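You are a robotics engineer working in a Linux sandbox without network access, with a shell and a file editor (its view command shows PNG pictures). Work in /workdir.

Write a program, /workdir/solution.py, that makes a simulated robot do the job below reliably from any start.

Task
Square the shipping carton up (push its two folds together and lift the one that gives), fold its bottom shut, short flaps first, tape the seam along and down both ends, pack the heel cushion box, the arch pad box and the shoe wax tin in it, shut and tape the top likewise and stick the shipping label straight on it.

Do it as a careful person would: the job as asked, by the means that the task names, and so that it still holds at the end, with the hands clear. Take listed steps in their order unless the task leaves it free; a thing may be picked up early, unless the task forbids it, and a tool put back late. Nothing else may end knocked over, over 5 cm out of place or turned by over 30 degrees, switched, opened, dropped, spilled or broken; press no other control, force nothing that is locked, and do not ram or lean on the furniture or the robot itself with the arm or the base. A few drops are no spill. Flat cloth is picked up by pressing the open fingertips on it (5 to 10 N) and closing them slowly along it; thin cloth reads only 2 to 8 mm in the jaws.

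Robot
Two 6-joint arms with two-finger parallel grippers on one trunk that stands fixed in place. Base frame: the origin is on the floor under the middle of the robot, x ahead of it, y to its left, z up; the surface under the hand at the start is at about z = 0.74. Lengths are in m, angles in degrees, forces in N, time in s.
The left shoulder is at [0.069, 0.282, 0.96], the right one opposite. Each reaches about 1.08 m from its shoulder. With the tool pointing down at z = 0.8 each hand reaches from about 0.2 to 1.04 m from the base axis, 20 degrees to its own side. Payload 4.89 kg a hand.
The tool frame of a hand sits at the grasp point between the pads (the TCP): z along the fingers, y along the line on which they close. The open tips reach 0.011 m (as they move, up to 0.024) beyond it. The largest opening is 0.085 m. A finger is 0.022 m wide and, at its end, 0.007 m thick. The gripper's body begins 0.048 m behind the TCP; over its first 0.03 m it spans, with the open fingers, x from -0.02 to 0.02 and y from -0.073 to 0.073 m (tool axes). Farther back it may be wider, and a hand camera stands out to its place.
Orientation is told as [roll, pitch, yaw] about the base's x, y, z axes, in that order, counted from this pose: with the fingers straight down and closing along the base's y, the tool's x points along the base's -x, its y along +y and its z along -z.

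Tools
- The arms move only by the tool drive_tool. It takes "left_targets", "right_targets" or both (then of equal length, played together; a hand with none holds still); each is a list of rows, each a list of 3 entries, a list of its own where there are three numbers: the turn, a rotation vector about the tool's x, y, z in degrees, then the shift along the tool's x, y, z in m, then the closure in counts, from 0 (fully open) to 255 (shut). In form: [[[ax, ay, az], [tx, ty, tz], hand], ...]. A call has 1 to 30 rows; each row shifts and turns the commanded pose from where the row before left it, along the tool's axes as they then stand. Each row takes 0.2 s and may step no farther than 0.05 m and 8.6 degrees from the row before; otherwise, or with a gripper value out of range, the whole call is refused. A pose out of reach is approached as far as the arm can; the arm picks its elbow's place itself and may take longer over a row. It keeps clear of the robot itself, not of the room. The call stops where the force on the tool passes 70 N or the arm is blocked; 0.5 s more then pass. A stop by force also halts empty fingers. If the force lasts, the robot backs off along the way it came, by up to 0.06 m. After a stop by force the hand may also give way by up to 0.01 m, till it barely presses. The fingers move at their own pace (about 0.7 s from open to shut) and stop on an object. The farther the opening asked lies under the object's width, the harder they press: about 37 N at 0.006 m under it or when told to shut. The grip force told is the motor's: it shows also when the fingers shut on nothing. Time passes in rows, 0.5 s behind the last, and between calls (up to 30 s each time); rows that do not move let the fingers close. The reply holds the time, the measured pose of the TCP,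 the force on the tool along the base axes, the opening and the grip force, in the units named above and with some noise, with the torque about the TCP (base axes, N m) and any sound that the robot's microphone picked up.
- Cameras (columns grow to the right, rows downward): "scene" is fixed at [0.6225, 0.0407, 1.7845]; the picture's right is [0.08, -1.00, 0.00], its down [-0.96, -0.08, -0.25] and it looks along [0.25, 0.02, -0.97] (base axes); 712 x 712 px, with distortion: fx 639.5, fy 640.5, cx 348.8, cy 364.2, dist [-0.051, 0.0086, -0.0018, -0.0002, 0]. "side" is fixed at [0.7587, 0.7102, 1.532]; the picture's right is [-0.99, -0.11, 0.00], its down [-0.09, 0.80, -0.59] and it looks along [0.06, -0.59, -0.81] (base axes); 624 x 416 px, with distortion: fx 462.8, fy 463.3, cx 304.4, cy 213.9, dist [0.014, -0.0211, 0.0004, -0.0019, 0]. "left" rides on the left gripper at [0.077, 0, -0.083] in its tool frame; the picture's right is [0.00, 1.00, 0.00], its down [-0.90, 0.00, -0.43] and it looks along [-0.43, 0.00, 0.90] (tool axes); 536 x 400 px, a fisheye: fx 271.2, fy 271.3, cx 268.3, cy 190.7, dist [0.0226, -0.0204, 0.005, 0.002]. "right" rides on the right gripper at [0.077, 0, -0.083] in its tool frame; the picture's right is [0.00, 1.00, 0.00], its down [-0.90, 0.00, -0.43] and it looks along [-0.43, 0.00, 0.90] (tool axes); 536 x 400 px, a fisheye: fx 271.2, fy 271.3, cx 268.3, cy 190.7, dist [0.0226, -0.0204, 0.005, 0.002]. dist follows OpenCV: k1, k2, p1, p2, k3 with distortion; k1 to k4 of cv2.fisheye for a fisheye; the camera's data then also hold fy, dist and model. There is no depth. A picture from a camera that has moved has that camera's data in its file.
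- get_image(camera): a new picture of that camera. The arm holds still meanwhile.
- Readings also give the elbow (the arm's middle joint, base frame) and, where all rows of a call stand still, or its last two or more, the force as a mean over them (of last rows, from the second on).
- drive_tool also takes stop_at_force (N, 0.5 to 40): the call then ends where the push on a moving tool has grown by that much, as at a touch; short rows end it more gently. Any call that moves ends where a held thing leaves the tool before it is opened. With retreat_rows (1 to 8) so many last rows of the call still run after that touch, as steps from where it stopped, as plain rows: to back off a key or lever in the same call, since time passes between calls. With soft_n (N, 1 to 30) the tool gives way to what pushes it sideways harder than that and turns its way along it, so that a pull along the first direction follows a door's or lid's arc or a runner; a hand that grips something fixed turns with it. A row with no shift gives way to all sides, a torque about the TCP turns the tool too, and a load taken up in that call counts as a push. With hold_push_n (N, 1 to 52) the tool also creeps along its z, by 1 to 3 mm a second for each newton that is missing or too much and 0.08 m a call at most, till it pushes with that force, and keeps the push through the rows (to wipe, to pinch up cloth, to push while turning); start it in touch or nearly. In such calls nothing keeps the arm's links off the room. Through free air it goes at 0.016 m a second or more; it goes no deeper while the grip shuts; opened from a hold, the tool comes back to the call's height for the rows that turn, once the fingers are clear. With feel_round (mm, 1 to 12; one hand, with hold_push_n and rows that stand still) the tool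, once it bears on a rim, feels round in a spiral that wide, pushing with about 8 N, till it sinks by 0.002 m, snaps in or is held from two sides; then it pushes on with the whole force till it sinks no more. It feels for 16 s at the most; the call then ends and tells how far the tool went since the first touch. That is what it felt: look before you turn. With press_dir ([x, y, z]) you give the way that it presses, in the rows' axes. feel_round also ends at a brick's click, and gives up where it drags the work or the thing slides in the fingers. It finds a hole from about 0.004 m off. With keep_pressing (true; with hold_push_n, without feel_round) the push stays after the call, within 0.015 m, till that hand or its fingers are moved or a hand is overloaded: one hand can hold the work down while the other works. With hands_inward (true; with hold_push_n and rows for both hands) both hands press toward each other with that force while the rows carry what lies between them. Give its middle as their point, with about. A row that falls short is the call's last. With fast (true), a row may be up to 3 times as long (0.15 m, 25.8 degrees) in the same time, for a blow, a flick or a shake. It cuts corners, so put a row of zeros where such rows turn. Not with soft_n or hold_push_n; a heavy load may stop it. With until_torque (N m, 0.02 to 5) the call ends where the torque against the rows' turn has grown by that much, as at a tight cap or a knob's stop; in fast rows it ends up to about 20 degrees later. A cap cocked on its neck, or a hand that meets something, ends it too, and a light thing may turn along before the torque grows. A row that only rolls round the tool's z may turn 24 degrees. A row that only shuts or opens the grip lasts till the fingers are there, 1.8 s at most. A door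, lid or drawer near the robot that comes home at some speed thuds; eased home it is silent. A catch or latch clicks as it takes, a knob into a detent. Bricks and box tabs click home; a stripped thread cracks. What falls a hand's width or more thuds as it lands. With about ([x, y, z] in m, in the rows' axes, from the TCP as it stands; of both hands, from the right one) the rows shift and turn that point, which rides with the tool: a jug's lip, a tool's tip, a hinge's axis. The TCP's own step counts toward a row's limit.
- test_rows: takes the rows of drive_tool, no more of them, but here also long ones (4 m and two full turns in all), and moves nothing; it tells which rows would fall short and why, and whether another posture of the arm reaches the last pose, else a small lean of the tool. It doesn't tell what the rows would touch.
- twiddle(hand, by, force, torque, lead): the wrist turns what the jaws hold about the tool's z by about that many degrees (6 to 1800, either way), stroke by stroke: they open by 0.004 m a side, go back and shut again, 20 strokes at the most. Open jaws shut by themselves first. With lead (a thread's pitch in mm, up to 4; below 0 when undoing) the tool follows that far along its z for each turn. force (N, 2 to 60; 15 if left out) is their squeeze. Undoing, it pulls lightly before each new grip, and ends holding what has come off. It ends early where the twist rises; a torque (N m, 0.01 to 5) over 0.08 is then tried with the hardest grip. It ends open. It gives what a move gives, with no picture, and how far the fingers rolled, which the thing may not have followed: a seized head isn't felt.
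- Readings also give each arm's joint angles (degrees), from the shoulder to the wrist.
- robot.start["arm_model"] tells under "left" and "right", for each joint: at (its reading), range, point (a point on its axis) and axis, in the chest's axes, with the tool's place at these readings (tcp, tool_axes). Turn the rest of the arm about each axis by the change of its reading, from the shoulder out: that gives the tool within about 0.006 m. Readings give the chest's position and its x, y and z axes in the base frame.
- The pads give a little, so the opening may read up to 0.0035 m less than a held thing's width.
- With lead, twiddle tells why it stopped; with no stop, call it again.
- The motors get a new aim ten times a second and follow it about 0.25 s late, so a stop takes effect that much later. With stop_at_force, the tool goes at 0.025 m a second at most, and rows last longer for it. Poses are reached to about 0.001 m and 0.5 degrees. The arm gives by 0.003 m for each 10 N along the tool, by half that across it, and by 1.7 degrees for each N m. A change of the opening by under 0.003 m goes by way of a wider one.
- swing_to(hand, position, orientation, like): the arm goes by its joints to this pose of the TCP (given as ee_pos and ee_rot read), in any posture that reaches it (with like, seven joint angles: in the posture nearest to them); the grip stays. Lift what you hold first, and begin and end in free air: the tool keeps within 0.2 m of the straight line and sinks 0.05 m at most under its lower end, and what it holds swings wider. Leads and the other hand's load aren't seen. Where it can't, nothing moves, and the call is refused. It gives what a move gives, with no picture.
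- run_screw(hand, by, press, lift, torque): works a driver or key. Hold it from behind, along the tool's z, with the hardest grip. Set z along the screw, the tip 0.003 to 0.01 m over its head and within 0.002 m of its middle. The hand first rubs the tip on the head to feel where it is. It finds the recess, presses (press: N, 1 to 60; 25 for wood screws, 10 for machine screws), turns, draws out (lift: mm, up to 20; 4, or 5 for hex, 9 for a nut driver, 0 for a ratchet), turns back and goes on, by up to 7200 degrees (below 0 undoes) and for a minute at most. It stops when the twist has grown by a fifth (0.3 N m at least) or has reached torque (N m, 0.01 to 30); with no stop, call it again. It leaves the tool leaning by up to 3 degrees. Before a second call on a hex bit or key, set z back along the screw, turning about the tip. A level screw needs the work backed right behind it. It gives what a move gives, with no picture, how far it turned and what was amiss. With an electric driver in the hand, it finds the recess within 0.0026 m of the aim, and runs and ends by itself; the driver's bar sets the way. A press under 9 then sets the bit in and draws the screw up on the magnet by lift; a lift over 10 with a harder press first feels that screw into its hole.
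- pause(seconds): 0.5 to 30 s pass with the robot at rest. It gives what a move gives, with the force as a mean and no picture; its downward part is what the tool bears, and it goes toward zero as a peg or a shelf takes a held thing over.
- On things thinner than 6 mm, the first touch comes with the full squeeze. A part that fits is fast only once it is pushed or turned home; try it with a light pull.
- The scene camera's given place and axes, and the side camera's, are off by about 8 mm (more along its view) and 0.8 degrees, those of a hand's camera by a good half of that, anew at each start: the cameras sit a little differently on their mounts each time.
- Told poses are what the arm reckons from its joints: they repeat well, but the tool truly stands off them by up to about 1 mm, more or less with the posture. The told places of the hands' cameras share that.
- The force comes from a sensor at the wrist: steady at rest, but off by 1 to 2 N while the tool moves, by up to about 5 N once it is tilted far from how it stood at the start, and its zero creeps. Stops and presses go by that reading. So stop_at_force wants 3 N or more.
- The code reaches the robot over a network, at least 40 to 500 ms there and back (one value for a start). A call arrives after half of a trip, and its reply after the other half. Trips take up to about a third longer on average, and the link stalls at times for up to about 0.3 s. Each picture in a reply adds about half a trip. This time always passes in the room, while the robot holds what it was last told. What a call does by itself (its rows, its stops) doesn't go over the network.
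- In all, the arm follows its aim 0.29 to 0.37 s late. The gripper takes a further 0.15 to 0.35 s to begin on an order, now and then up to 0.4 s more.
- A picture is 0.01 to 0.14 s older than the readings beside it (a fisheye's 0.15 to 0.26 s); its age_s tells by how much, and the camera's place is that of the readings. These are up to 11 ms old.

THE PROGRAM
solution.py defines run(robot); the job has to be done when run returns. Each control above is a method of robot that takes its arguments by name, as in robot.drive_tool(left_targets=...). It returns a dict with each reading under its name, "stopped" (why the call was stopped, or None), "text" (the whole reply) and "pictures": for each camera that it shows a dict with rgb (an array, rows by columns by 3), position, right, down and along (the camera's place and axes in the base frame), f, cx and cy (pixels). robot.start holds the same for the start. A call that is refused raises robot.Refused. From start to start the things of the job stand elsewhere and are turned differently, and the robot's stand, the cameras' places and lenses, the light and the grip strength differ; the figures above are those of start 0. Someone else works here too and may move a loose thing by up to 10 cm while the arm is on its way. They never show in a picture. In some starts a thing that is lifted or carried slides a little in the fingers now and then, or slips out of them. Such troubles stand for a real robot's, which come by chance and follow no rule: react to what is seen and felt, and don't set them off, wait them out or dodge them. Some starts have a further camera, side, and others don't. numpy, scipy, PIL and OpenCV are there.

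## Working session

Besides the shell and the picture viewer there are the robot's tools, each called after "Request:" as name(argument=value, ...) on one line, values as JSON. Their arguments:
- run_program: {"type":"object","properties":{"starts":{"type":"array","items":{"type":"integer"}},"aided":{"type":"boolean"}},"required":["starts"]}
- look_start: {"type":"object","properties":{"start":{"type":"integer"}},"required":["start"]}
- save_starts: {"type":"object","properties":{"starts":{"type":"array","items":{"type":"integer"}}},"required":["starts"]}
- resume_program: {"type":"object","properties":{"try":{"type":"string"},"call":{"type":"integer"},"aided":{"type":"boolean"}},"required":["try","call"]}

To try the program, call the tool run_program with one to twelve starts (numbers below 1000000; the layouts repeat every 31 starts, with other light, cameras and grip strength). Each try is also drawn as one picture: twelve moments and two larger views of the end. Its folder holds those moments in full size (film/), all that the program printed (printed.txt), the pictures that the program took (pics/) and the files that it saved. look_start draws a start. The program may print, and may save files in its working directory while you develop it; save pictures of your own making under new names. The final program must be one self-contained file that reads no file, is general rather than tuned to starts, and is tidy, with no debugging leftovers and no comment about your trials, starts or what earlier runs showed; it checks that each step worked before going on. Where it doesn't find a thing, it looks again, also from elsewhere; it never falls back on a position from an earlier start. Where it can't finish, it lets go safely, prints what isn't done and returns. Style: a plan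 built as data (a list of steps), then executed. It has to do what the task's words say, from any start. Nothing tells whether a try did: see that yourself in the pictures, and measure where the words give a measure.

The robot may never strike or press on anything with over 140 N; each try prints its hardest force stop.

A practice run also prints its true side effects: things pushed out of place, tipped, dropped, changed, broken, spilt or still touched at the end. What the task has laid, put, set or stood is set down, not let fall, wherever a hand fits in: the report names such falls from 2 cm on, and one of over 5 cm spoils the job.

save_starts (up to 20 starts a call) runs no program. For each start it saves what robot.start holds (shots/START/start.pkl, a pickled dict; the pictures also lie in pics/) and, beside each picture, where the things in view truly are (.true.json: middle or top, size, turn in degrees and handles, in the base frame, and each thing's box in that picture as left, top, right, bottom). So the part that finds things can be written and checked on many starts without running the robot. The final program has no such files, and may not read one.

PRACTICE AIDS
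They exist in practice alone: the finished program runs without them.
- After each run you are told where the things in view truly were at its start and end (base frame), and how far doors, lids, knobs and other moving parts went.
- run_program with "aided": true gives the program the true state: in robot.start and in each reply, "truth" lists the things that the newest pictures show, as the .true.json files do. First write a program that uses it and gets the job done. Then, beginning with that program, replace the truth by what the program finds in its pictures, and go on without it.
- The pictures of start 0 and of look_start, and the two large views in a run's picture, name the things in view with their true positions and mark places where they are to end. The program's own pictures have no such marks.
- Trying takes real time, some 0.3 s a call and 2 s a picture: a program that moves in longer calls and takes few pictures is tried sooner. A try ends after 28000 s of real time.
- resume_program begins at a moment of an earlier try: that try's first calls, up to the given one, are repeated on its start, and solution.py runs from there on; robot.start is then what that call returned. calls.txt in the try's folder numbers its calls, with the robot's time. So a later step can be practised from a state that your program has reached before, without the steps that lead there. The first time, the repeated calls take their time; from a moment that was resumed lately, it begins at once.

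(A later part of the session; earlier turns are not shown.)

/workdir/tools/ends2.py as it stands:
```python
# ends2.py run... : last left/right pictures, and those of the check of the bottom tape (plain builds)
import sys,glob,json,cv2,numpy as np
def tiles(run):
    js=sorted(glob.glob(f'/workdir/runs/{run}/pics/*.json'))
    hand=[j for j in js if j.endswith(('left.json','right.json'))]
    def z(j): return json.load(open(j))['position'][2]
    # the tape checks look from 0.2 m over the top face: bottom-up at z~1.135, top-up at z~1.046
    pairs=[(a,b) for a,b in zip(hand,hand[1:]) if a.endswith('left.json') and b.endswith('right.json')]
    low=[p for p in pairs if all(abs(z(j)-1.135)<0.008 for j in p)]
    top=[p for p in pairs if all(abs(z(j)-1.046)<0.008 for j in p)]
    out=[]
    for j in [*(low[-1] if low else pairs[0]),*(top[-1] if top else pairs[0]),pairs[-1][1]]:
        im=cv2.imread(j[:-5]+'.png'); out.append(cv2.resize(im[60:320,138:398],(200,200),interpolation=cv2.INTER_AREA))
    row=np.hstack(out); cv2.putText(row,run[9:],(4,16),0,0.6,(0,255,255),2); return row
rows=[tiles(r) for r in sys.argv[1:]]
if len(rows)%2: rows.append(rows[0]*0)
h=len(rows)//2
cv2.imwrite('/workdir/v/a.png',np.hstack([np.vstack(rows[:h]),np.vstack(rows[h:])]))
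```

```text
truly, at the end (base frame, m): shipping carton middle [0.792, 0.116, 0.792], turned -40.0 degrees; heel cushion box middle [0.725, 0.09, 0.765], turned -129.0 degrees; shipping carton inside top [0.733, 0.045, 0.748], turned -40.0 degrees; arch pad box middle [0.774, 0.039, 0.762], turned -130.0 degrees; shoe wax tin middle [0.672, 0.025, 0.76], turned -131.0 degrees; shipping label middle [0.711, 0.015, 0.845], turned -130.0 degrees; label feeder middle [0.723, -0.24, 0.777], turned -90.0 degrees; order board middle [0.811, 0.43, 0.744], turned -136.0 degrees; shipping carton left top flap middle [0.685, 0.087, 0.839], turned to 89.9 degrees (shut 90.0, open 0.0); shipping carton left wall middle [0.649, 0.115, 0.792], turned to 88.5 degrees (shut 90.0, open 0.0); red tape gun middle [0.887, -0.304, 0.769], turned 89.0 degrees; shipping carton front top flap middle [0.763, 0.08, 0.843], turned to 90.1 degrees (shut 90.0, open 0.0)
truly, parts that move: shipping carton back bottom flap turns from 90 (shut) to 0 (open) degrees: 0 at the start, 0 to 90.3 on the way, 90 at the end; shipping carton back wall turns from 90 (shut) to 0 (open) degrees: 178 at the start, 49 to 178 on the way, 91.5 at the end; shipping carton front bottom flap turns from 90 (shut) to 0 (open) degrees: 0 at the start, 0 to 90.3 on the way, 90 at the end; shipping carton left bottom flap turns from 90 (shut) to 0 (open) degrees: 0 at the start, 0 to 115.5 on the way, 89.7 at the end; shipping carton left wall turns from 90 (shut) to 0 (open) degrees: 2 at the start, 2 to 131 on the way, 88.5 at the end; shipping carton left top flap turns from 90 (shut) to 0 (open) degrees: 0 at the start, 0 to 113.2 on the way, 89.9 at the end; shipping carton front top flap turns from 90 (shut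) to 0 (open) degrees: 0 at the start, -1.1 to 90.3 on the way, 90.1 at the end; shipping carton back top flap turns from 90 (shut) to 0 (open) degrees: 0 at the start, -1.5 to 90.3 on the way, 90.1 at the end
The carton is packed, taped and labelled.

start 298: the program ran to its end; ended at 840 s after 386 calls; force stops 0; side effects: none; picture: runs/064_start298/film.png
truly, at the start (base frame, m): shipping carton middle [0.828, 0.108, 0.742], turned -74.0 degrees; heel cushion box middle [0.725, 0.427, 0.767], turned 178.0 degrees; shipping carton inside top [0.785, 0.096, 0.833], turned -74.0 degrees; arch pad box middle [0.722, 0.347, 0.764], turned 178.0 degrees; shoe wax tin middle [0.719, 0.268, 0.761], turned 178.0 degrees; shipping label middle [0.689, -0.277, 0.815], turned -63.0 degrees; label feeder middle [0.702, -0.27, 0.777], turned -63.0 degrees; shipping carton back bottom flap middle [0.784, -0.091, 0.752], turned to 0.0 degrees (shut 90.0, open 0.0); order board middle [0.722, 0.349, 0.744], turned 178.0 degrees; shipping carton back wall middle [0.877, -0.065, 0.752], turned to 178.0 degrees (shut 90.0, open 0.0); shipping carton front bottom flap middle [0.735, 0.082, 0.742], turned to 0.0 degrees (shut 90.0, open 0.0); shipping carton left bottom flap middle [0.734, 0.103, 0.749], turned to 0.0 degrees (shut 90.0, open 0.0); red tape gun middle [0.88, -0.346, 0.769], turned 87.0 degrees; shipping carton left wall middle [0.823, 0.128, 0.749], turned to 2.0 degrees (shut 90.0, open 0.0); shipping carton back top flap middle [0.969, -0.039, 0.752], turned to 0.0 degrees (shut 90.0, open 0.0)
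truly, at the end (base frame, m): shipping carton middle [0.794, 0.096, 0.792], turned -40.0 degrees; heel cushion box middle [0.729, 0.072, 0.765], turned -129.0 degrees; shipping carton inside top [0.735, 0.026, 0.748], turned -40.0 degrees; arch pad box middle [0.777, 0.02, 0.762], turned -130.0 degrees; shoe wax tin middle [0.673, 0.004, 0.76], turned -177.0 degrees; shipping label middle [0.711, -0.003, 0.845], turned -130.0 degrees; label feeder middle [0.702, -0.27, 0.777], turned -63.0 degrees; order board middle [0.722, 0.349, 0.744], turned 178.0 degrees; red tape gun middle [0.877, -0.344, 0.769], turned 87.0 degrees; shipping carton left top flap middle [0.686, 0.068, 0.839], turned to 89.9 degrees (shut 90.0, open 0.0); shipping carton left wall middle [0.651, 0.097, 0.792], turned to 88.8 degrees (shut 90.0, open 0.0)
truly, parts that move: shipping carton back bottom flap turns from 90 (shut) to 0 (open) degrees: 0 at the start, 0 to 90.3 on the way, 90 at the end; shipping carton back wall turns from 90 (shut) to 0 (open) degrees: 178 at the start, 48.5 to 178 on the way, 91.2 at the end; shipping carton front bottom flap turns from 90 (shut) to 0 (open) degrees: 0 at the start, -0.1 to 90.3 on the way, 90 at the end; shipping carton left bottom flap turns from 90 (shut) to 0 (open) degrees: 0 at the start, 0 to 116.8 on the way, 89.7 at the end; shipping carton left wall turns from 90 (shut) to 0 (open) degrees: 2 at the start, 2 to 131.5 on the way, 88.8 at the end; shipping carton back top flap turns from 90 (shut) to 0 (open) degrees: 0 at the start, -1 to 90.3 on the way, 90.1 at the end; shipping carton left top flap turns from 90 (shut) to 0 (open) degrees: 0 at the start, 0 to 113.7 on the way, 89.9 at the end; shipping carton front top flap turns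 from 90 (shut) to 0 (open) degrees: 0 at the start, -1.1 to 90.3 on the way, 90.1 at the end
The carton is packed, taped and labelled.

start 301: the program ran to its end; ended at 816 s after 387 calls; force stops 0; side effects: none; picture: runs/064_start301/film.png
truly, at the start (base frame, m): heel cushion box middle [0.84, 0.464, 0.767], turned 63.0 degrees; shipping carton inside top [0.798, 0.159, 0.833], turned -117.0 degrees; arch pad box middle [0.768, 0.5, 0.764], turned 63.0 degrees; shoe wax tin middle [0.698, 0.536, 0.761], turned 63.0 degrees; shipping label middle [0.689, -0.253, 0.815], turned -112.0 degrees; order board middle [0.77, 0.499, 0.744], turned 63.0 degrees; shipping carton right bottom flap middle [0.666, 0.001, 0.745], turned to -0.0 degrees (shut 90.0, open 0.0); shipping carton back bottom flap middle [0.672, 0.021, 0.752], turned to 0.0 degrees (shut 90.0, open 0.0); label feeder middle [0.702, -0.258, 0.777], turned -112.0 degrees; shipping carton right wall middle [0.749, -0.04, 0.745], turned to 2.0 degrees (shut 90.0, open 0.0); shipping carton back wall middle [0.758, -0.022, 0.752], turned to 178.0 degrees (shut 90.0, open 0.0); shipping carton left bottom flap middle [0.765, 0.198, 0.749], turned to 0.0 degrees (shut 90.0, open 0.0); shipping carton front bottom flap middle [0.752, 0.182, 0.742], turned to 0.0 degrees (shut 90.0, open 0.0); shipping carton right top flap middle [0.832, -0.082, 0.745], turned to -0.0 degrees (shut 90.0, open 0.0); shipping carton back top flap middle [0.844, -0.065, 0.752], turned to 0.0 degrees (shut 90.0, open 0.0)
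truly, at the end (base frame, m): shipping carton middle [0.791, 0.112, 0.792], turned -39.0 degrees; heel cushion box middle [0.727, 0.085, 0.765], turned 52.0 degrees; shipping carton inside top [0.734, 0.04, 0.748], turned -39.0 degrees; arch pad box middle [0.777, 0.034, 0.762], turned 52.0 degrees; shoe wax tin middle [0.672, 0.018, 0.76], turned 69.0 degrees; shipping label middle [0.714, 0.006, 0.845], turned -128.0 degrees; label feeder middle [0.702, -0.258, 0.777], turned -112.0 degrees; order board middle [0.77, 0.499, 0.744], turned 63.0 degrees; shipping carton left top flap middle [0.685, 0.081, 0.839], turned to 89.8 degrees (shut 90.0, open 0.0); shipping carton left wall middle [0.649, 0.108, 0.792], turned to 88.0 degrees (shut 90.0, open 0.0); red tape gun middle [0.898, -0.303, 0.769], turned 92.0 degrees; shipping carton front top flap middle [0.763, 0.076, 0.843], turned to 90.1 degrees (shut 90.0, open 0.0)
truly, parts that move: shipping carton right bottom flap turns from 90 (shut) to 0 (open) degrees: -0 at the start, -0 to 125.6 on the way, 89.7 at the end; shipping carton back bottom flap turns from 90 (shut) to 0 (open) degrees: 0 at the start, -0.2 to 90.3 on the way, 90 at the end; shipping carton right wall turns from 90 (shut) to 0 (open) degrees: 2 at the start, 2 to 131.4 on the way, 88 at the end; shipping carton back wall turns from 90 (shut) to 0 (open) degrees: 178 at the start, 48.6 to 178 on the way, 92 at the end; shipping carton left bottom flap turns from 90 (shut) to 0 (open) degrees: 0 at the start, 0 to 115.2 on the way, 89.7 at the end; shipping carton front bottom flap turns from 90 (shut) to 0 (open) degrees: 0 at the start, -0.3 to 90.3 on the way, 90 at the end; shipping carton right top flap turns from 90 (shut) to 0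 (open) degrees: -0 at the start, -0 to 113.4 on the way, 89.8 at the end; shipping carton back top flap turns from 90 (shut) to 0 (open) degrees: 0 at the start, -1.5 to 90.3 on the way, 90 at the end
The carton is packed, taped and labelled.

start 302: the program ran to its end; ended at 920 s after 371 calls; force stops 0; side effects: none; picture: runs/064_start302/film.png
truly, at the start (base frame, m): heel cushion box middle [0.695, 0.466, 0.767], turned -76.0 degrees; shipping carton inside top [0.713, 0.183, 0.833], turned -97.0 degrees; arch pad box middle [0.772, 0.485, 0.764], turned -76.0 degrees; shoe wax tin middle [0.849, 0.503, 0.761], turned -76.0 degrees; shipping label middle [0.722, -0.26, 0.815], turned -87.0 degrees; shipping carton back bottom flap middle [0.641, 0.01, 0.752], turned to 0.0 degrees (shut 90.0, open 0.0); shipping carton right bottom flap middle [0.642, -0.01, 0.745], turned to -0.0 degrees (shut 90.0, open 0.0); shipping carton back wall middle [0.736, -0.001, 0.752], turned to 178.0 degrees (shut 90.0, open 0.0); shipping carton right wall middle [0.734, -0.021, 0.745], turned to 2.0 degrees (shut 90.0, open 0.0); order board middle [0.771, 0.484, 0.744], turned -76.0 degrees; shipping carton front bottom flap middle [0.662, 0.189, 0.742], turned to 0.0 degrees (shut 90.0, open 0.0); shipping carton left bottom flap middle [0.668, 0.209, 0.749], turned to 0.0 degrees (shut 90.0, open 0.0); shipping carton back top flap middle [0.832, -0.012, 0.752], turned to 0.0 degrees (shut 90.0, open 0.0); label feeder middle [0.736, -0.259, 0.777], turned -87.0 degrees; shipping carton right top flap middle [0.826, -0.032, 0.745], turned to -0.0 degrees (shut 90.0, open 0.0); shipping carton left wall middle [0.76, 0.198, 0.749],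 turned to 2.0 degrees (shut 90.0, open 0.0)
truly, at the end (base frame, m): shipping carton middle [0.795, 0.12, 0.792], turned -38.0 degrees; heel cushion box middle [0.729, 0.094, 0.765], turned -128.0 degrees; shipping carton inside top [0.738, 0.048, 0.748], turned -38.0 degrees; arch pad box middle [0.779, 0.045, 0.762], turned -128.0 degrees; shoe wax tin middle [0.676, 0.026, 0.76], turned -69.0 degrees; shipping label middle [0.717, 0.018, 0.845], turned -129.0 degrees; label feeder middle [0.736, -0.259, 0.777], turned -87.0 degrees; order board middle [0.771, 0.484, 0.744], turned -76.0 degrees; shipping carton left top flap middle [0.687, 0.089, 0.839], turned to 89.8 degrees (shut 90.0, open 0.0); shipping carton left wall middle [0.651, 0.117, 0.792], turned to 89.2 degrees (shut 90.0, open 0.0); shipping carton front top flap middle [0.766, 0.084, 0.843], turned to 90.1 degrees (shut 90.0, open 0.0)
truly, parts that move: shipping carton back bottom flap turns from 90 (shut) to 0 (open) degrees: 0 at the start, 0 to 90.3 on the way, 90 at the end; shipping carton right bottom flap turns from 90 (shut) to 0 (open) degrees: -0 at the start, -0 to 126 on the way, 89.7 at the end; shipping carton back wall turns from 90 (shut) to 0 (open) degrees: 178 at the start, 48.7 to 178 on the way, 90.8 at the end; shipping carton right wall turns from 90 (shut) to 0 (open) degrees: 2 at the start, 2 to 131.3 on the way, 89.2 at the end; shipping carton front bottom flap turns from 90 (shut) to 0 (open) degrees: 0 at the start, 0 to 90.3 on the way, 90 at the end; shipping carton left bottom flap turns from 90 (shut) to 0 (open) degrees: 0 at the start, 0 to 114.8 on the way, 89.7 at the end; shipping carton back top flap turns from 90 (shut) to 0 (open) degrees: 0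 at the start, -1.5 to 90.3 on the way, 90 at the end; shipping carton right top flap turns from 90 (shut) to 0 (open) degrees: -0 at the start, -0 to 112.4 on the way, 89.8 at the end
The carton is packed, taped and labelled.

start 305: the program ran to its end; ended at 895 s after 409 calls; force stops 0; side effects: none; picture: runs/064_start305/film.png
truly, at the start (base frame, m): shipping carton middle [0.813, 0.072, 0.742], turned -67.0 degrees; heel cushion box middle [0.661, 0.417, 0.767], turned -109.0 degrees; shipping carton inside top [0.772, 0.054, 0.833], turned -67.0 degrees; arch pad box middle [0.737, 0.391, 0.764], turned -109.0 degrees; shoe wax tin middle [0.812, 0.365, 0.761], turned -109.0 degrees; shipping label middle [0.69, -0.285, 0.815], turned -110.0 degrees; shipping carton left bottom flap middle [0.72, 0.054, 0.749], turned to 0.0 degrees (shut 90.0, open 0.0); shipping carton front bottom flap middle [0.724, 0.034, 0.742], turned to 0.0 degrees (shut 90.0, open 0.0); label feeder middle [0.703, -0.29, 0.777], turned -110.0 degrees; shipping carton back bottom flap middle [0.795, -0.131, 0.752], turned to 0.0 degrees (shut 90.0, open 0.0); order board middle [0.735, 0.392, 0.744], turned -109.0 degrees; shipping carton left wall middle [0.805, 0.09, 0.749], turned to 2.0 degrees (shut 90.0, open 0.0); shipping carton back wall middle [0.884, -0.093, 0.752], turned to 178.0 degrees (shut 90.0, open 0.0)
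truly, at the end (base frame, m): shipping carton middle [0.792, 0.109, 0.792], turned -40.0 degrees; heel cushion box middle [0.728, 0.084, 0.765], turned -129.0 degrees; shipping carton inside top [0.733, 0.039, 0.748], turned -40.0 degrees; arch pad box middle [0.778, 0.032, 0.762], turned -130.0 degrees; shoe wax tin middle [0.672, 0.018, 0.76], turned -104.0 degrees; shipping label middle [0.713, 0.007, 0.845], turned -130.0 degrees; label feeder middle [0.703, -0.29, 0.777], turned -110.0 degrees; order board middle [0.735, 0.392, 0.744], turned -109.0 degrees; shipping carton left top flap middle [0.685, 0.08, 0.839], turned to 89.9 degrees (shut 90.0, open 0.0); shipping carton left wall middle [0.649, 0.109, 0.792], turned to 88.4 degrees (shut 90.0, open 0.0); red tape gun middle [0.911, -0.36, 0.769], turned 83.0 degrees; shipping carton front top flap middle [0.763, 0.074, 0.843], turned to 90.1 degrees (shut 90.0, open 0.0)
truly, parts that move: shipping carton left bottom flap turns from 90 (shut) to 0 (open) degrees: 0 at the start, 0 to 116.2 on the way, 89.7 at the end; shipping carton front bottom flap turns from 90 (shut) to 0 (open) degrees: 0 at the start, 0 to 90.3 on the way, 90 at the end; shipping carton back bottom flap turns from 90 (shut) to 0 (open) degrees: 0 at the start, 0 to 90.3 on the way, 90 at the end; shipping carton left wall turns from 90 (shut) to 0 (open) degrees: 2 at the start, 2 to 130.8 on the way, 88.4 at the end; shipping carton back wall turns from 90 (shut) to 0 (open) degrees: 178 at the start, 49.2 to 178 on the way, 91.6 at the end; shipping carton left top flap turns from 90 (shut) to 0 (open) degrees: 0 at the start, 0 to 113.9 on the way, 89.9 at the end; shipping carton front top flap turns from 90 (shut) to 0 (open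) degrees: 0 at the start, -1.3 to 90.3 on the way, 90.1 at the end; shipping carton back top flap turns from 90 (shut) to 0 (open) degrees: 0 at the start, -1.5 to 90.3 on the way, 90.1 at the end
Trouble while trying to tape the bottom: the tape gun has slid in the fingers.
The carton is packed, taped and labelled.

start 306: the program ran to its end; ended at 864 s after 385 calls; force stops 0; side effects: none; picture: runs/064_start306/film.png
truly, at the start (base frame, m): shipping carton middle [0.837, 0.052, 0.742], turned -87.0 degrees; heel cushion box middle [0.879, 0.239, 0.767], turned 4.0 degrees; shipping carton inside top [0.793, 0.049, 0.833], turned -87.0 degrees; arch pad box middle [0.873, 0.319, 0.764], turned 4.0 degrees; shoe wax tin middle [0.867, 0.398, 0.761], turned 4.0 degrees; shipping label middle [0.724, -0.323, 0.815], turned -77.0 degrees; shipping carton back bottom flap middle [0.75, -0.133, 0.752], turned to 0.0 degrees (shut 90.0, open 0.0); shipping carton right bottom flap middle [0.754, -0.153, 0.745], turned to -0.0 degrees (shut 90.0, open 0.0); label feeder middle [0.738, -0.319, 0.777], turned -77.0 degrees; order board middle [0.873, 0.317, 0.744], turned 4.0 degrees; shipping carton front bottom flap middle [0.741, 0.047, 0.742], turned to 0.0 degrees (shut 90.0, open 0.0); shipping carton left bottom flap middle [0.744, 0.067, 0.749], turned to 0.0 degrees (shut 90.0, open 0.0); shipping carton back wall middle [0.846, -0.128, 0.752], turned to 178.0 degrees (shut 90.0, open 0.0)
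truly, at the end (base frame, m): shipping carton middle [0.793, 0.05, 0.792], turned -40.0 degrees; heel cushion box middle [0.726, 0.025, 0.765], turned 51.0 degrees; shipping carton inside top [0.735, -0.021, 0.748], turned -40.0 degrees; arch pad box middle [0.776, -0.027, 0.762], turned 50.0 degrees; shoe wax tin middle [0.673, -0.041, 0.76], turned 9.0 degrees; shipping label middle [0.714, -0.053, 0.845], turned -130.0 degrees; label feeder middle [0.738, -0.319, 0.777], turned -77.0 degrees; order board middle [0.873, 0.317, 0.744], turned 4.0 degrees; shipping carton back wall middle [0.679, -0.094, 0.792], turned to 91.1 degrees (shut 90.0, open 0.0); shipping carton back top flap middle [0.708, -0.058, 0.843], turned to 90.0 degrees (shut 90.0, open 0.0)
truly, parts that move: shipping carton back bottom flap turns from 90 (shut) to 0 (open) degrees: 0 at the start, 0 to 90.3 on the way, 90 at the end; shipping carton right bottom flap turns from 90 (shut) to 0 (open) degrees: -0 at the start, -0 to 119.3 on the way, 89.7 at the end; shipping carton front bottom flap turns from 90 (shut) to 0 (open) degrees: 0 at the start, -2.6 to 90.3 on the way, 90 at the end; shipping carton left bottom flap turns from 90 (shut) to 0 (open) degrees: 0 at the start, 0 to 117.2 on the way, 89.7 at the end; shipping carton back wall turns from 90 (shut) to 0 (open) degrees: 178 at the start, 47.1 to 178 on the way, 91.1 at the end; shipping carton left wall turns from 90 (shut) to 0 (open) degrees: 2 at the start, 2 to 132.9 on the way, 88.9 at the end; shipping carton left top flap turns from 90 (shut) to 0 (open) degrees: 0 at the start, 0 to 114.4 on the way, 89.9 at the end; shipping carton front top flap turns from 90 (shut) to 0 (open) degrees: 0 at the start, -1 to 90.3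 on the way, 90.1 at the end
The carton is packed, taped and labelled.
```

```bash
cd /workdir; ls runs/064_start281/pics | grep png | tail -70 | tr '\n' ' '; echo; sed -n 215,335p runs/064_start281/calls.txt | awk '{printf "%s:%s:%s ", $1,$2,substr($4,1,3)}'; cat runs/064_start281/pics/$(ls runs/064_start281/pics | grep left.json | tail -1)
```

```text
201_scene.png 202_left.png 203_right.png 210_scene.png 211_left.png 212_right.png 215_scene.png 216_left.png 217_right.png 224_scene.png 225_left.png 226_right.png 229_scene.png 230_left.png 235_left.png 238_scene.png 239_left.png 241_left.png 248_left.png 252_scene.png 253_left.png 261_scene.png 262_left.png 265_scene.png 266_left.png 267_right.png 270_scene.png 271_left.png 279_scene.png 280_left.png 283_scene.png 284_left.png 285_right.png 288_scene.png 289_left.png 292_scene.png 293_left.png 294_right.png 297_scene.png 298_left.png 306_scene.png 307_left.png 310_scene.png 311_left.png 312_right.png 315_scene.png 316_left.png 317_right.png 320_scene.png 321_left.png 325_scene.png 326_left.png 329_scene.png 330_left.png 331_right.png 334_scene.png 335_left.png 336_right.png 339_scene.png 340_left.png 344_scene.png 345_left.png 348_scene.png 349_left.png 350_right.png 353_scene.png 354_left.png 355_right.png 358_scene.png 359_left.png 
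215:468.8:dri 216:472.6:dri 217:474.0:dri 218:476.3:dri 219:479.6:dri 220:480.8:pau 221:481.0:get 222:484.5:dri 223:485.7:pau 224:485.9:get 225:486.2:get 226:491.3:dri 227:493.1:dri 228:495.6:dri 229:496.8:pau 230:498.4:dri 231:502.0:dri 232:503.2:pau 233:503.4:get 234:503.7:get 235:508.3:dri 236:509.5:pau 237:509.7:get 238:510.0:get 239:510.3:get 240:516.7:dri 241:517.9:pau 242:518.2:get 243:518.5:get 244:523.4:dri 245:525.2:dri 246:526.8:dri 247:528.0:pau 248:529.6:dri 249:532.3:dri 250:533.5:pau 251:533.7:get 252:534.0:get 253:538.1:dri 254:539.3:pau 255:539.6:get 256:540.0:get 257:540.3:get 258:545.6:dri 259:546.8:pau 260:546.9:get 261:547.4:get 262:554.5:dri 263:555.7:pau 264:555.9:get 265:556.2:get 266:556.6:get 267:562.2:dri 268:563.4:pau 269:563.6:get 270:563.9:get 271:568.9:dri 272:571.1:dri 273:573.0:dri 274:574.1:pau 275:575.8:dri 276:578.4:dri 277:579.6:pau 278:579.8:get 279:580.0:get 280:584.7:dri 281:585.9:pau 282:586.1:get 283:586.5:get 284:586.7:get 285:592.9:dri 286:594.1:pau 287:594.3:get 288:594.6:get 289:594.9:get 290:601.2:dri 291:602.5:pau 292:602.6:get 293:603.0:get 294:604.9:pau 295:607.8:dri 296:609.0:pau 297:609.2:get 298:609.5:get 299:614.7:dri 300:615.9:pau 301:616.1:get 302:616.4:get 303:616.7:get 304:621.9:dri 305:623.1:pau 306:623.4:get 307:623.7:get 308:624.0:get 309:630.8:dri 310:632.0:pau 311:632.2:get 312:632.5:get 313:634.5:pau 314:638.1:dri 315:639.3:pau 316:639.5:get 317:639.8:get 318:643.8:dri 319:645.1:pau 320:645.3:get 321:645.6:get 322:645.9:get 323:651.3:dri 324:652.5:pau 325:652.7:get 326:653.1:get 327:653.4:get 328:659.9:dri 329:661.0:pau 330:661.2:get 331:661.6:get 332:663.5:pau 333:668.1:dri {"position": [0.7982, 0.434, 0.9443], "right": [-0.1565, 0.9876, -0.0039], "down": [0.9182, 0.1469, 0.368], "along": [0.3639, 0.054, -0.9299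], "f": 271.2, "cx": 268.3, "cy": 190.7, "fy": 271.3, "dist": [0.0226, -0.0204, 0.005, 0.002], "model": "fisheye", "age_s": 0.179}
```

View /workdir/runs/064_start281/film.png

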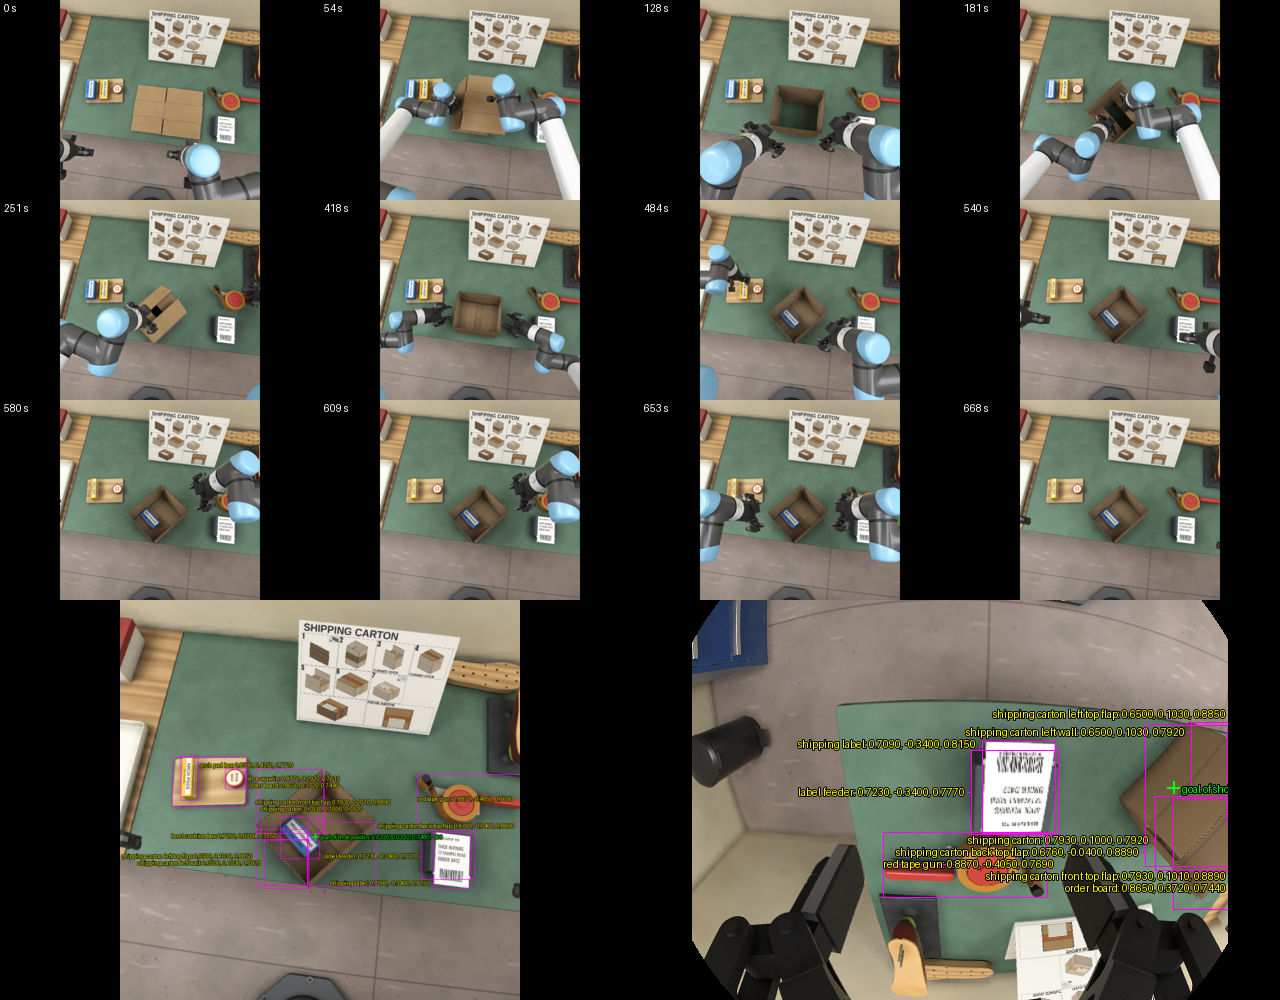

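```bash
cd /workdir; python3 - <<'E'
import cv2,numpy as np
ims=[]
for n in '239_left 248_left 252_scene 253_left 261_scene 262_left 271_left 280_left 289_left 298_left 307_left 321_left'.split():
    im=cv2.imread(f'runs/064_start281/pics/{n}.png')
    if 'scene' in n: im=cv2.resize(im[230:430,40:308],(536,400))
    im=cv2.resize(im,(482,360)); cv2.putText(im,n,(5,20),0,0.7,(0,255,255),2); ims.append(im)
cv2.imwrite('v/a.png',np.vstack([np.hstack(ims[i:i+4]) for i in (0,4,8)]))
E
```

```text
(no output)
```

View /workdir/v/a.png

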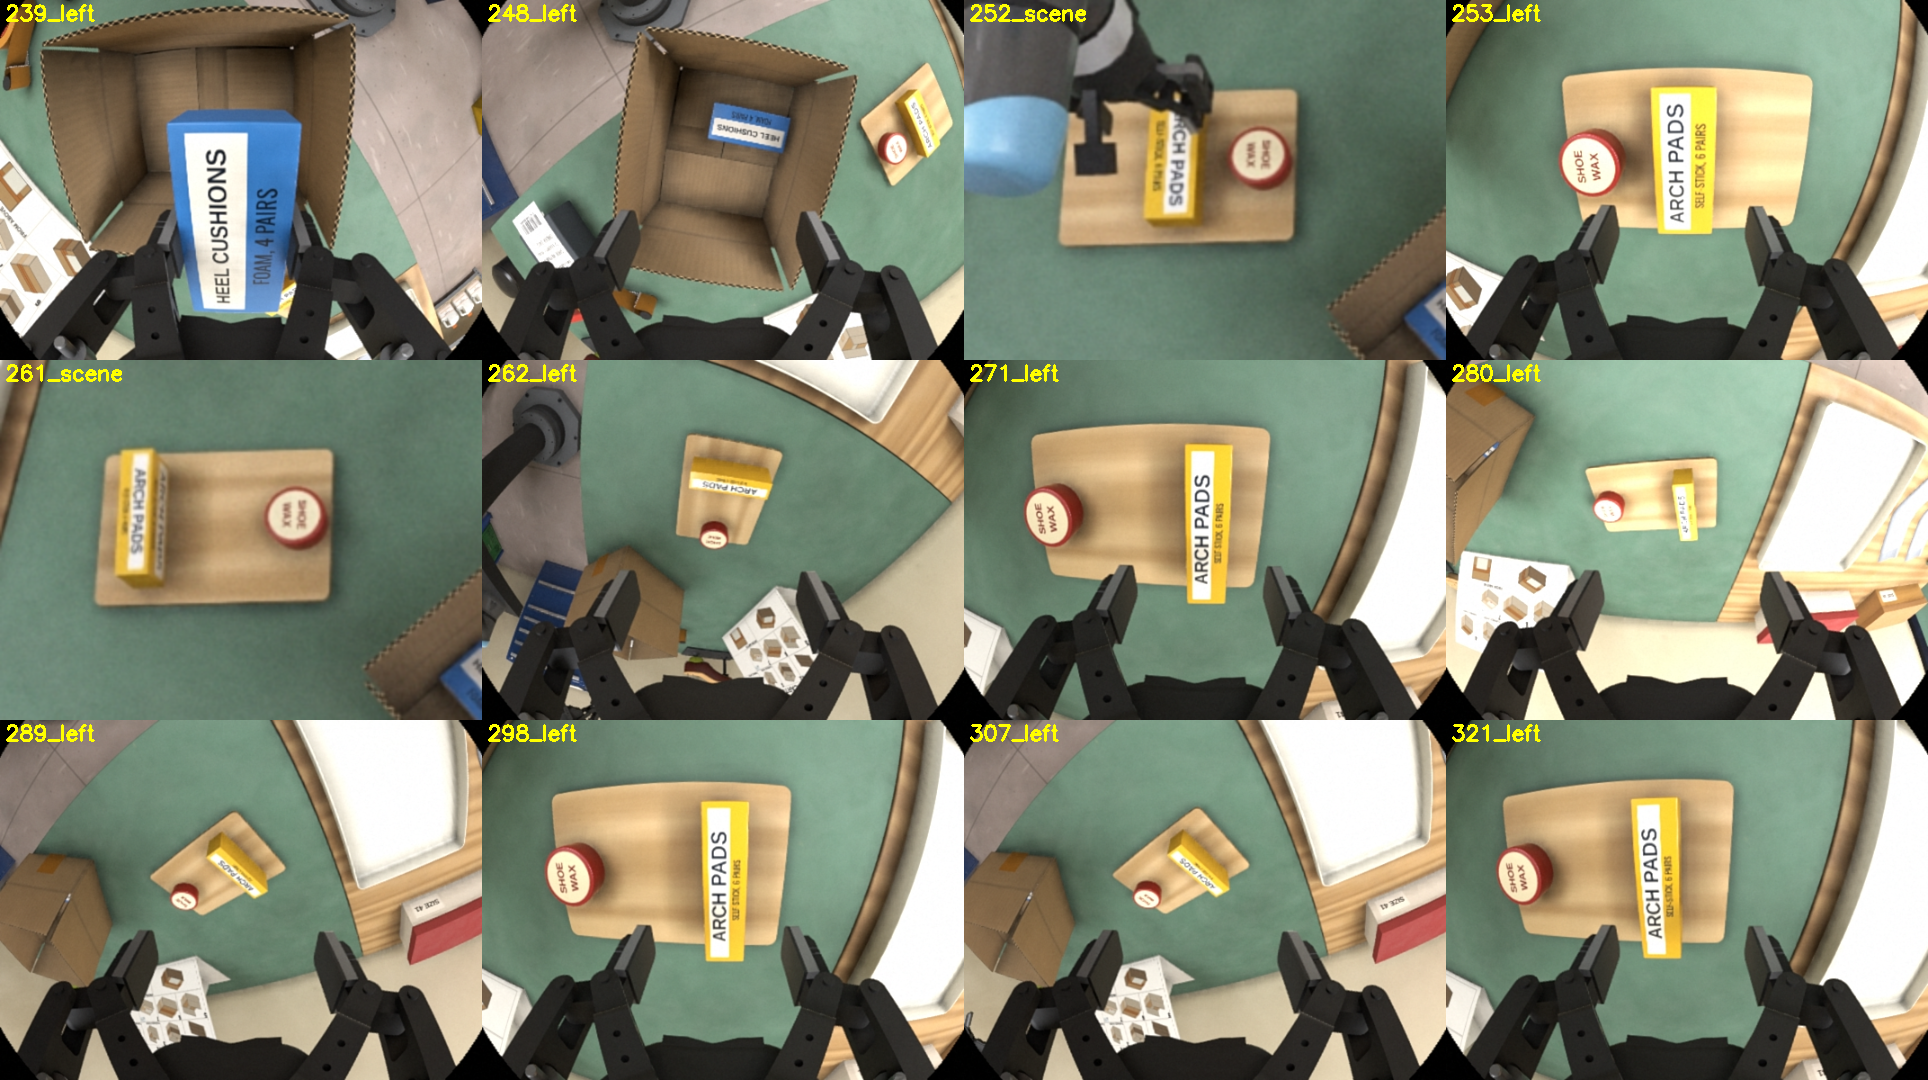

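```bash
cd /workdir; sed -n '295,426p' runs/064_start280/calls.txt | awk '{printf "%s:%s:%s ", $1,$2,substr($4,1,3)}'; echo; ls runs/064_start280/pics | grep png | tail -52 | tr '\n' ' '; ls runs/064_start280/film; echo; sed -n '235,300p' runs/064_start282/calls.txt | awk '{printf "%s:%s:%s ", $1,$2,substr($4,1,3)}'; python3 tools/ends2.py $(cd runs; ls -d 064_*); cp v/a.png v/b.png
```

```text
295:598.8:get 296:598.9:get 297:603.5:dri 298:605.3:dri 299:606.9:dri 300:608.0:pau 301:608.1:get 302:610.3:dri 303:611.4:pau 304:611.4:get 305:611.6:get 306:614.4:dri 307:620.2:dri 308:621.3:pau 309:621.4:get 310:623.1:dri 311:624.6:dri 312:626.0:dri 313:627.3:dri 314:628.7:dri 315:630.6:dri 316:631.7:pau 317:633.3:dri 318:634.3:dri 319:640.4:dri 320:641.5:pau 321:641.6:get 322:646.2:dri 323:647.6:dri 324:649.2:dri 325:650.7:dri 326:652.1:dri 327:658.7:dri 328:659.8:pau 329:659.9:get 330:660.1:get 331:660.2:get 332:669.3:dri 333:670.4:pau 334:670.5:get 335:670.7:get 336:672.9:pau 337:678.8:dri 338:679.9:pau 339:680.0:get 340:680.2:get 341:680.3:get 342:684.1:dri 343:685.2:pau 344:685.3:get 345:685.5:get 346:685.7:get 347:694.4:dri 348:695.5:pau 349:695.6:get 350:695.8:get 351:700.3:dri 352:701.8:dri 353:703.4:dri 354:704.5:pau 355:704.6:get 356:707.6:dri 357:708.7:pau 358:708.8:get 359:709.0:get 360:711.8:dri 361:717.3:dri 362:718.4:pau 363:718.5:get 364:720.2:dri 365:721.8:dri 366:723.1:dri 367:724.5:dri 368:726.5:dri 369:731.4:dri 370:734.2:dri 371:735.3:dri 372:739.3:dri 373:741.0:dri 374:742.4:dri 375:743.7:dri 376:750.5:dri 377:751.9:dri 378:755.2:dri 379:757.6:dri 380:759.5:dri 381:763.9:dri 382:765.9:dri 383:767.4:dri 384:769.6:dri 385:777.2:dri 386:779.4:dri 387:780.5:pau 388:780.6:get 389:785.3:dri 390:787.5:dri 391:789.0:dri 392:790.4:dri 393:797.3:dri 394:798.4:pau 395:798.5:get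 396:798.6:get 397:798.8:get 398:803.7:dri 399:804.8:pau 400:804.9:get 401:805.1:get 402:806.6:dri 403:808.4:dri 404:811.7:dri 405:815.5:dri 406:816.6:pau 407:816.7:get 408:818.3:dri 409:819.4:pau 410:819.5:get 411:819.7:get 412:819.8:get 413:824.7:dri 414:831.8:dri 415:833.3:dri 416:836.8:dri 417:838.4:dri 418:841.7:dri 419:847.1:dri 420:853.5:dri 421:856.9:dri 422:858.0:pau 423:858.1:get 424:858.2:get 425:858.4:get 426:862.8:dri 
281_left.png 283_left.png 290_left.png 294_scene.png 295_left.png 296_right.png 303_scene.png 304_left.png 305_right.png 308_scene.png 309_left.png 310_right.png 321_scene.png 322_left.png 323_right.png 326_scene.png 327_right.png 332_right.png 335_scene.png 336_left.png 340_right.png 352_right.png 361_scene.png 362_left.png 363_right.png 366_scene.png 367_right.png 371_scene.png 372_left.png 373_right.png 376_scene.png 377_left.png 378_right.png 381_scene.png 382_right.png 387_right.png 390_scene.png 391_left.png 395_right.png 421_right.png 429_scene.png 430_left.png 431_right.png 434_scene.png 435_right.png 441_scene.png 444_scene.png 445_left.png 446_right.png 457_scene.png 458_left.png 459_right.png 00_0s.png
01_75s.png
02_143s.png
03_237s.png
04_383s.png
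05_456s.png
06_512s.png
07_599s.png
08_685s.png
09_790s.png
10_817s.png
11_863s.png

235:569.6:dri 236:572.0:dri 237:577.1:dri 238:578.7:pau 239:579.1:get 240:582.3:dri 241:583.7:pau 242:584.1:get 243:584.7:get 244:589.4:dri 245:591.9:dri 246:593.7:dri 247:595.0:pau 248:595.4:get 249:599.3:dri 250:600.7:pau 251:601.1:get 252:601.7:get 253:603.4:pau 254:603.8:get 255:612.6:dri 256:616.4:dri 257:618.0:dri 258:620.4:dri 259:621.8:pau 260:625.4:dri 261:626.7:pau 262:627.1:get 263:627.8:get 264:628.3:get 265:634.0:dri 266:635.4:pau 267:635.8:get 268:636.4:get 269:637.0:get 270:640.1:dri 271:642.0:dri 272:646.9:pau 273:649.1:dri 274:654.0:dri 275:655.4:pau 276:655.7:get 277:656.3:get 278:657.0:get 279:663.8:dri 280:665.1:pau 281:665.6:get 282:666.1:get 283:666.7:get 284:669.4:dri 285:671.7:dri 286:674.7:dri 287:676.6:dri 288:680.0:dri 289:682.8:dri 290:687.7:pau 291:689.5:dri 292:694.5:dri 293:695.9:pau 294:696.2:get 295:696.9:get 296:697.5:get 297:704.8:dri 298:706.2:pau 299:706.6:get 300:707.3:get 
```

View /workdir/v/b.png

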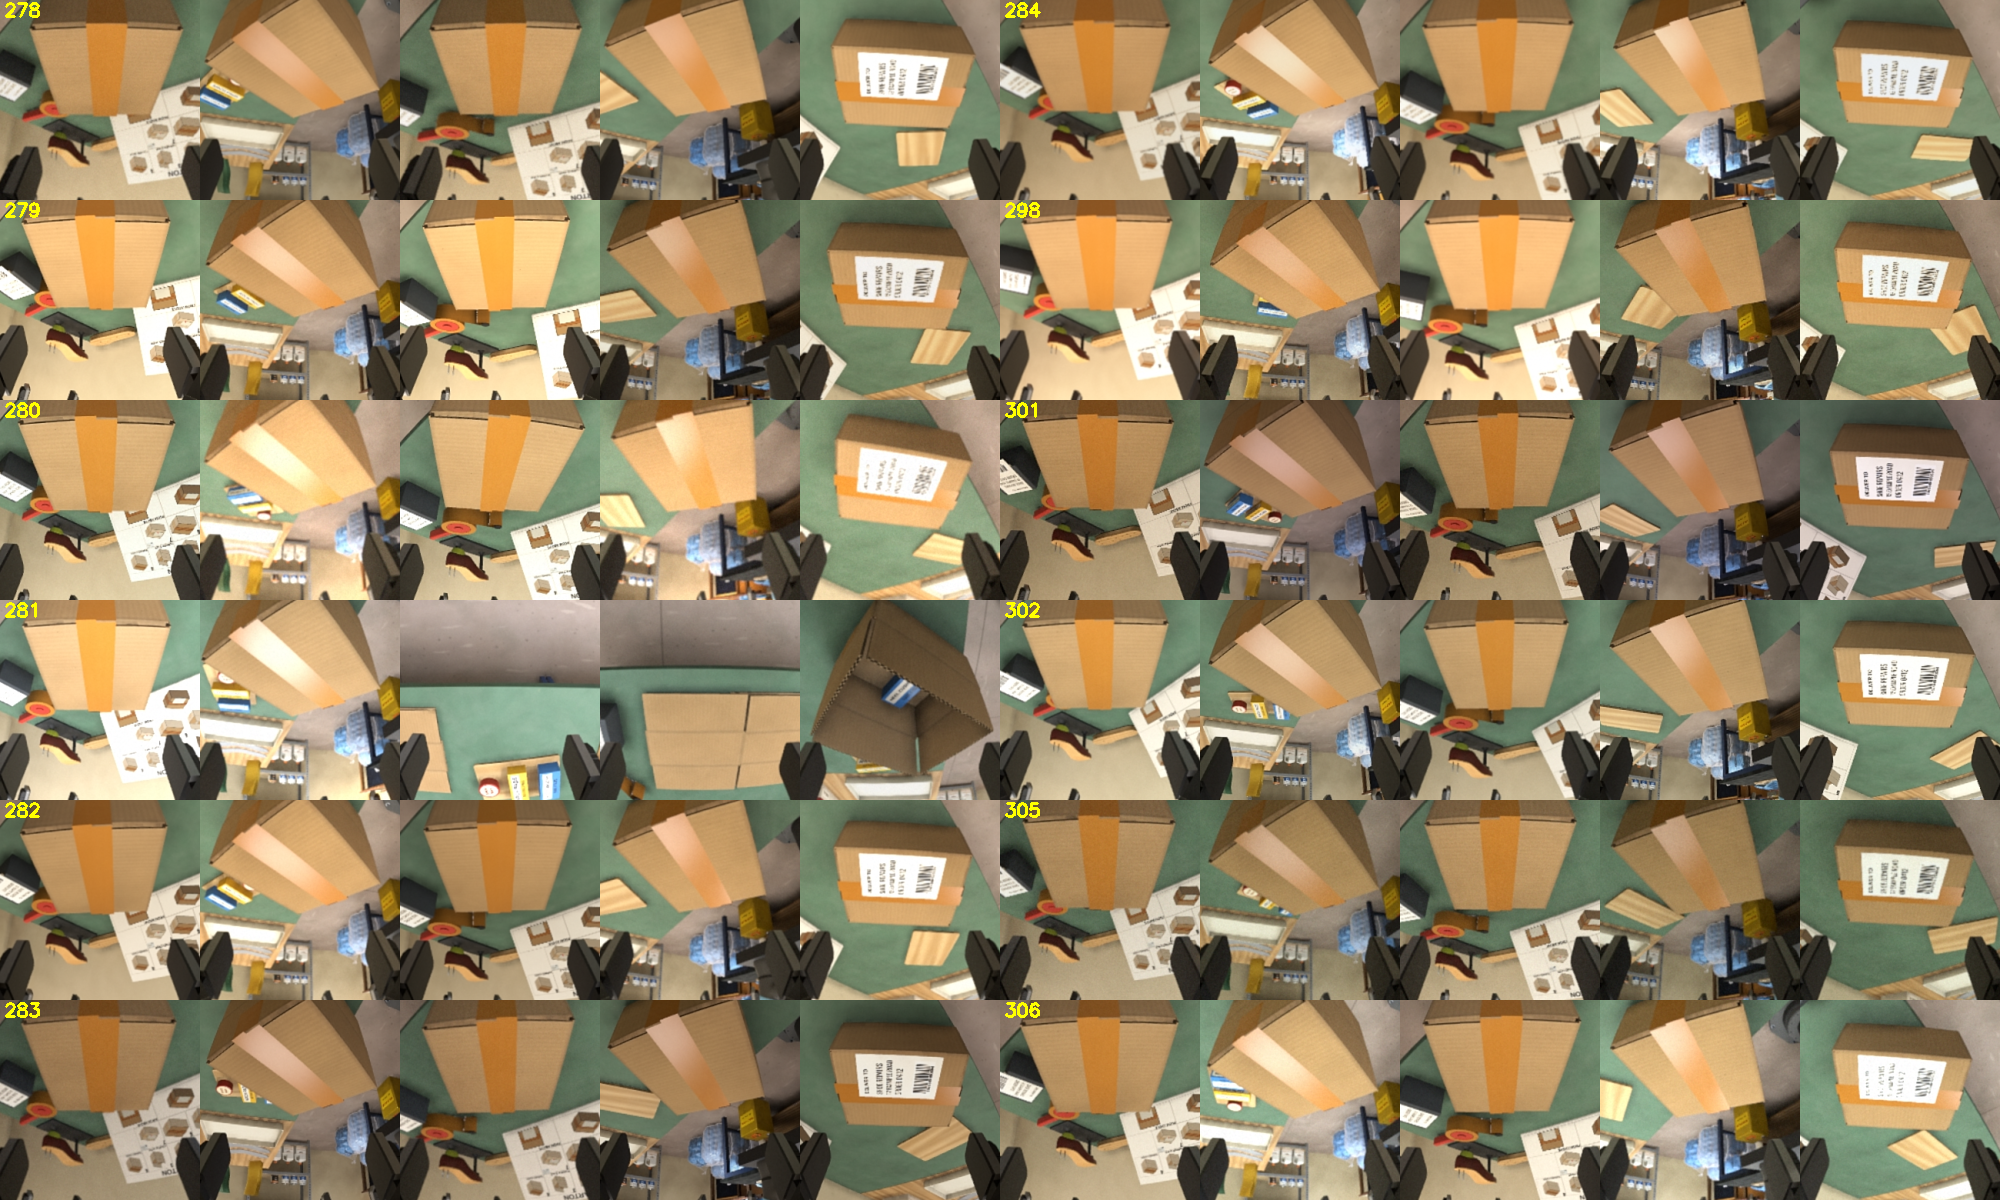

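```bash
cd /workdir; python3 - <<'E'
import cv2,numpy as np
ims=[]
for n in '332_right 340_right 352_right 361_scene 362_left 363_right 367_right 377_left 378_right 395_right 430_left 431_right'.split():
    im=cv2.imread(f'runs/064_start280/pics/{n}.png')
    if 'scene' in n: im=cv2.resize(im[200:560,150:632],(536,400))
    im=cv2.resize(im,(482,360)); cv2.putText(im,n,(5,20),0,0.7,(0,255,255),2); ims.append(im)
cv2.imwrite('v/a.png',np.vstack([np.hstack(ims[i:i+4]) for i in (0,4,8)]))
E
grep -h -A9 "tape:18[0-9]*/tr\[.*|r" runs/061_start25[4-6]/log.txt | grep -E "tape:18" | cut -c1-130 | head -60
```

```text
167 372.2 check_tape:1853/tr[26] |l 611 29 1107 F-0.2 -1.0 1.6 o85.3 |r 766 -210 1106 F-0.3 0.2 0.2 o85.3
357 782.4 check_tape:1853/tr[27] |l 623 28 1018 F-0.4 -1.1 1.4 o85.3 |r 814 -196 1017 F-0.3 -0.1 0.0 o85.3
165 346.2 check_tape:1853/tr[27] |l 613 140 1107 F-0.4 0.9 -0.8 o85.2 |r 767 -101 1107 F1.5 -1.4 -1.6 o85.2
350 715.2 check_tape:1853/tr[27] |l 618 136 1019 F-0.3 1.5 -0.9 o85.2 |r 810 -89 1018 F1.4 -1.5 -1.2 o85.2
165 387.6 check_tape:1853/tr[28] |l 614 142 1107 F0.0 2.2 -0.5 o85.1 |r 769 -96 1105 F2.6 -0.2 -1.6 o85.1
351 806.3 check_tape:1853/tr[27] |l 620 138 1019 F-0.3 1.3 0.3 o84.7 |r 810 -84 1014 F2.8 -0.3 -2.3 o85.1
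```

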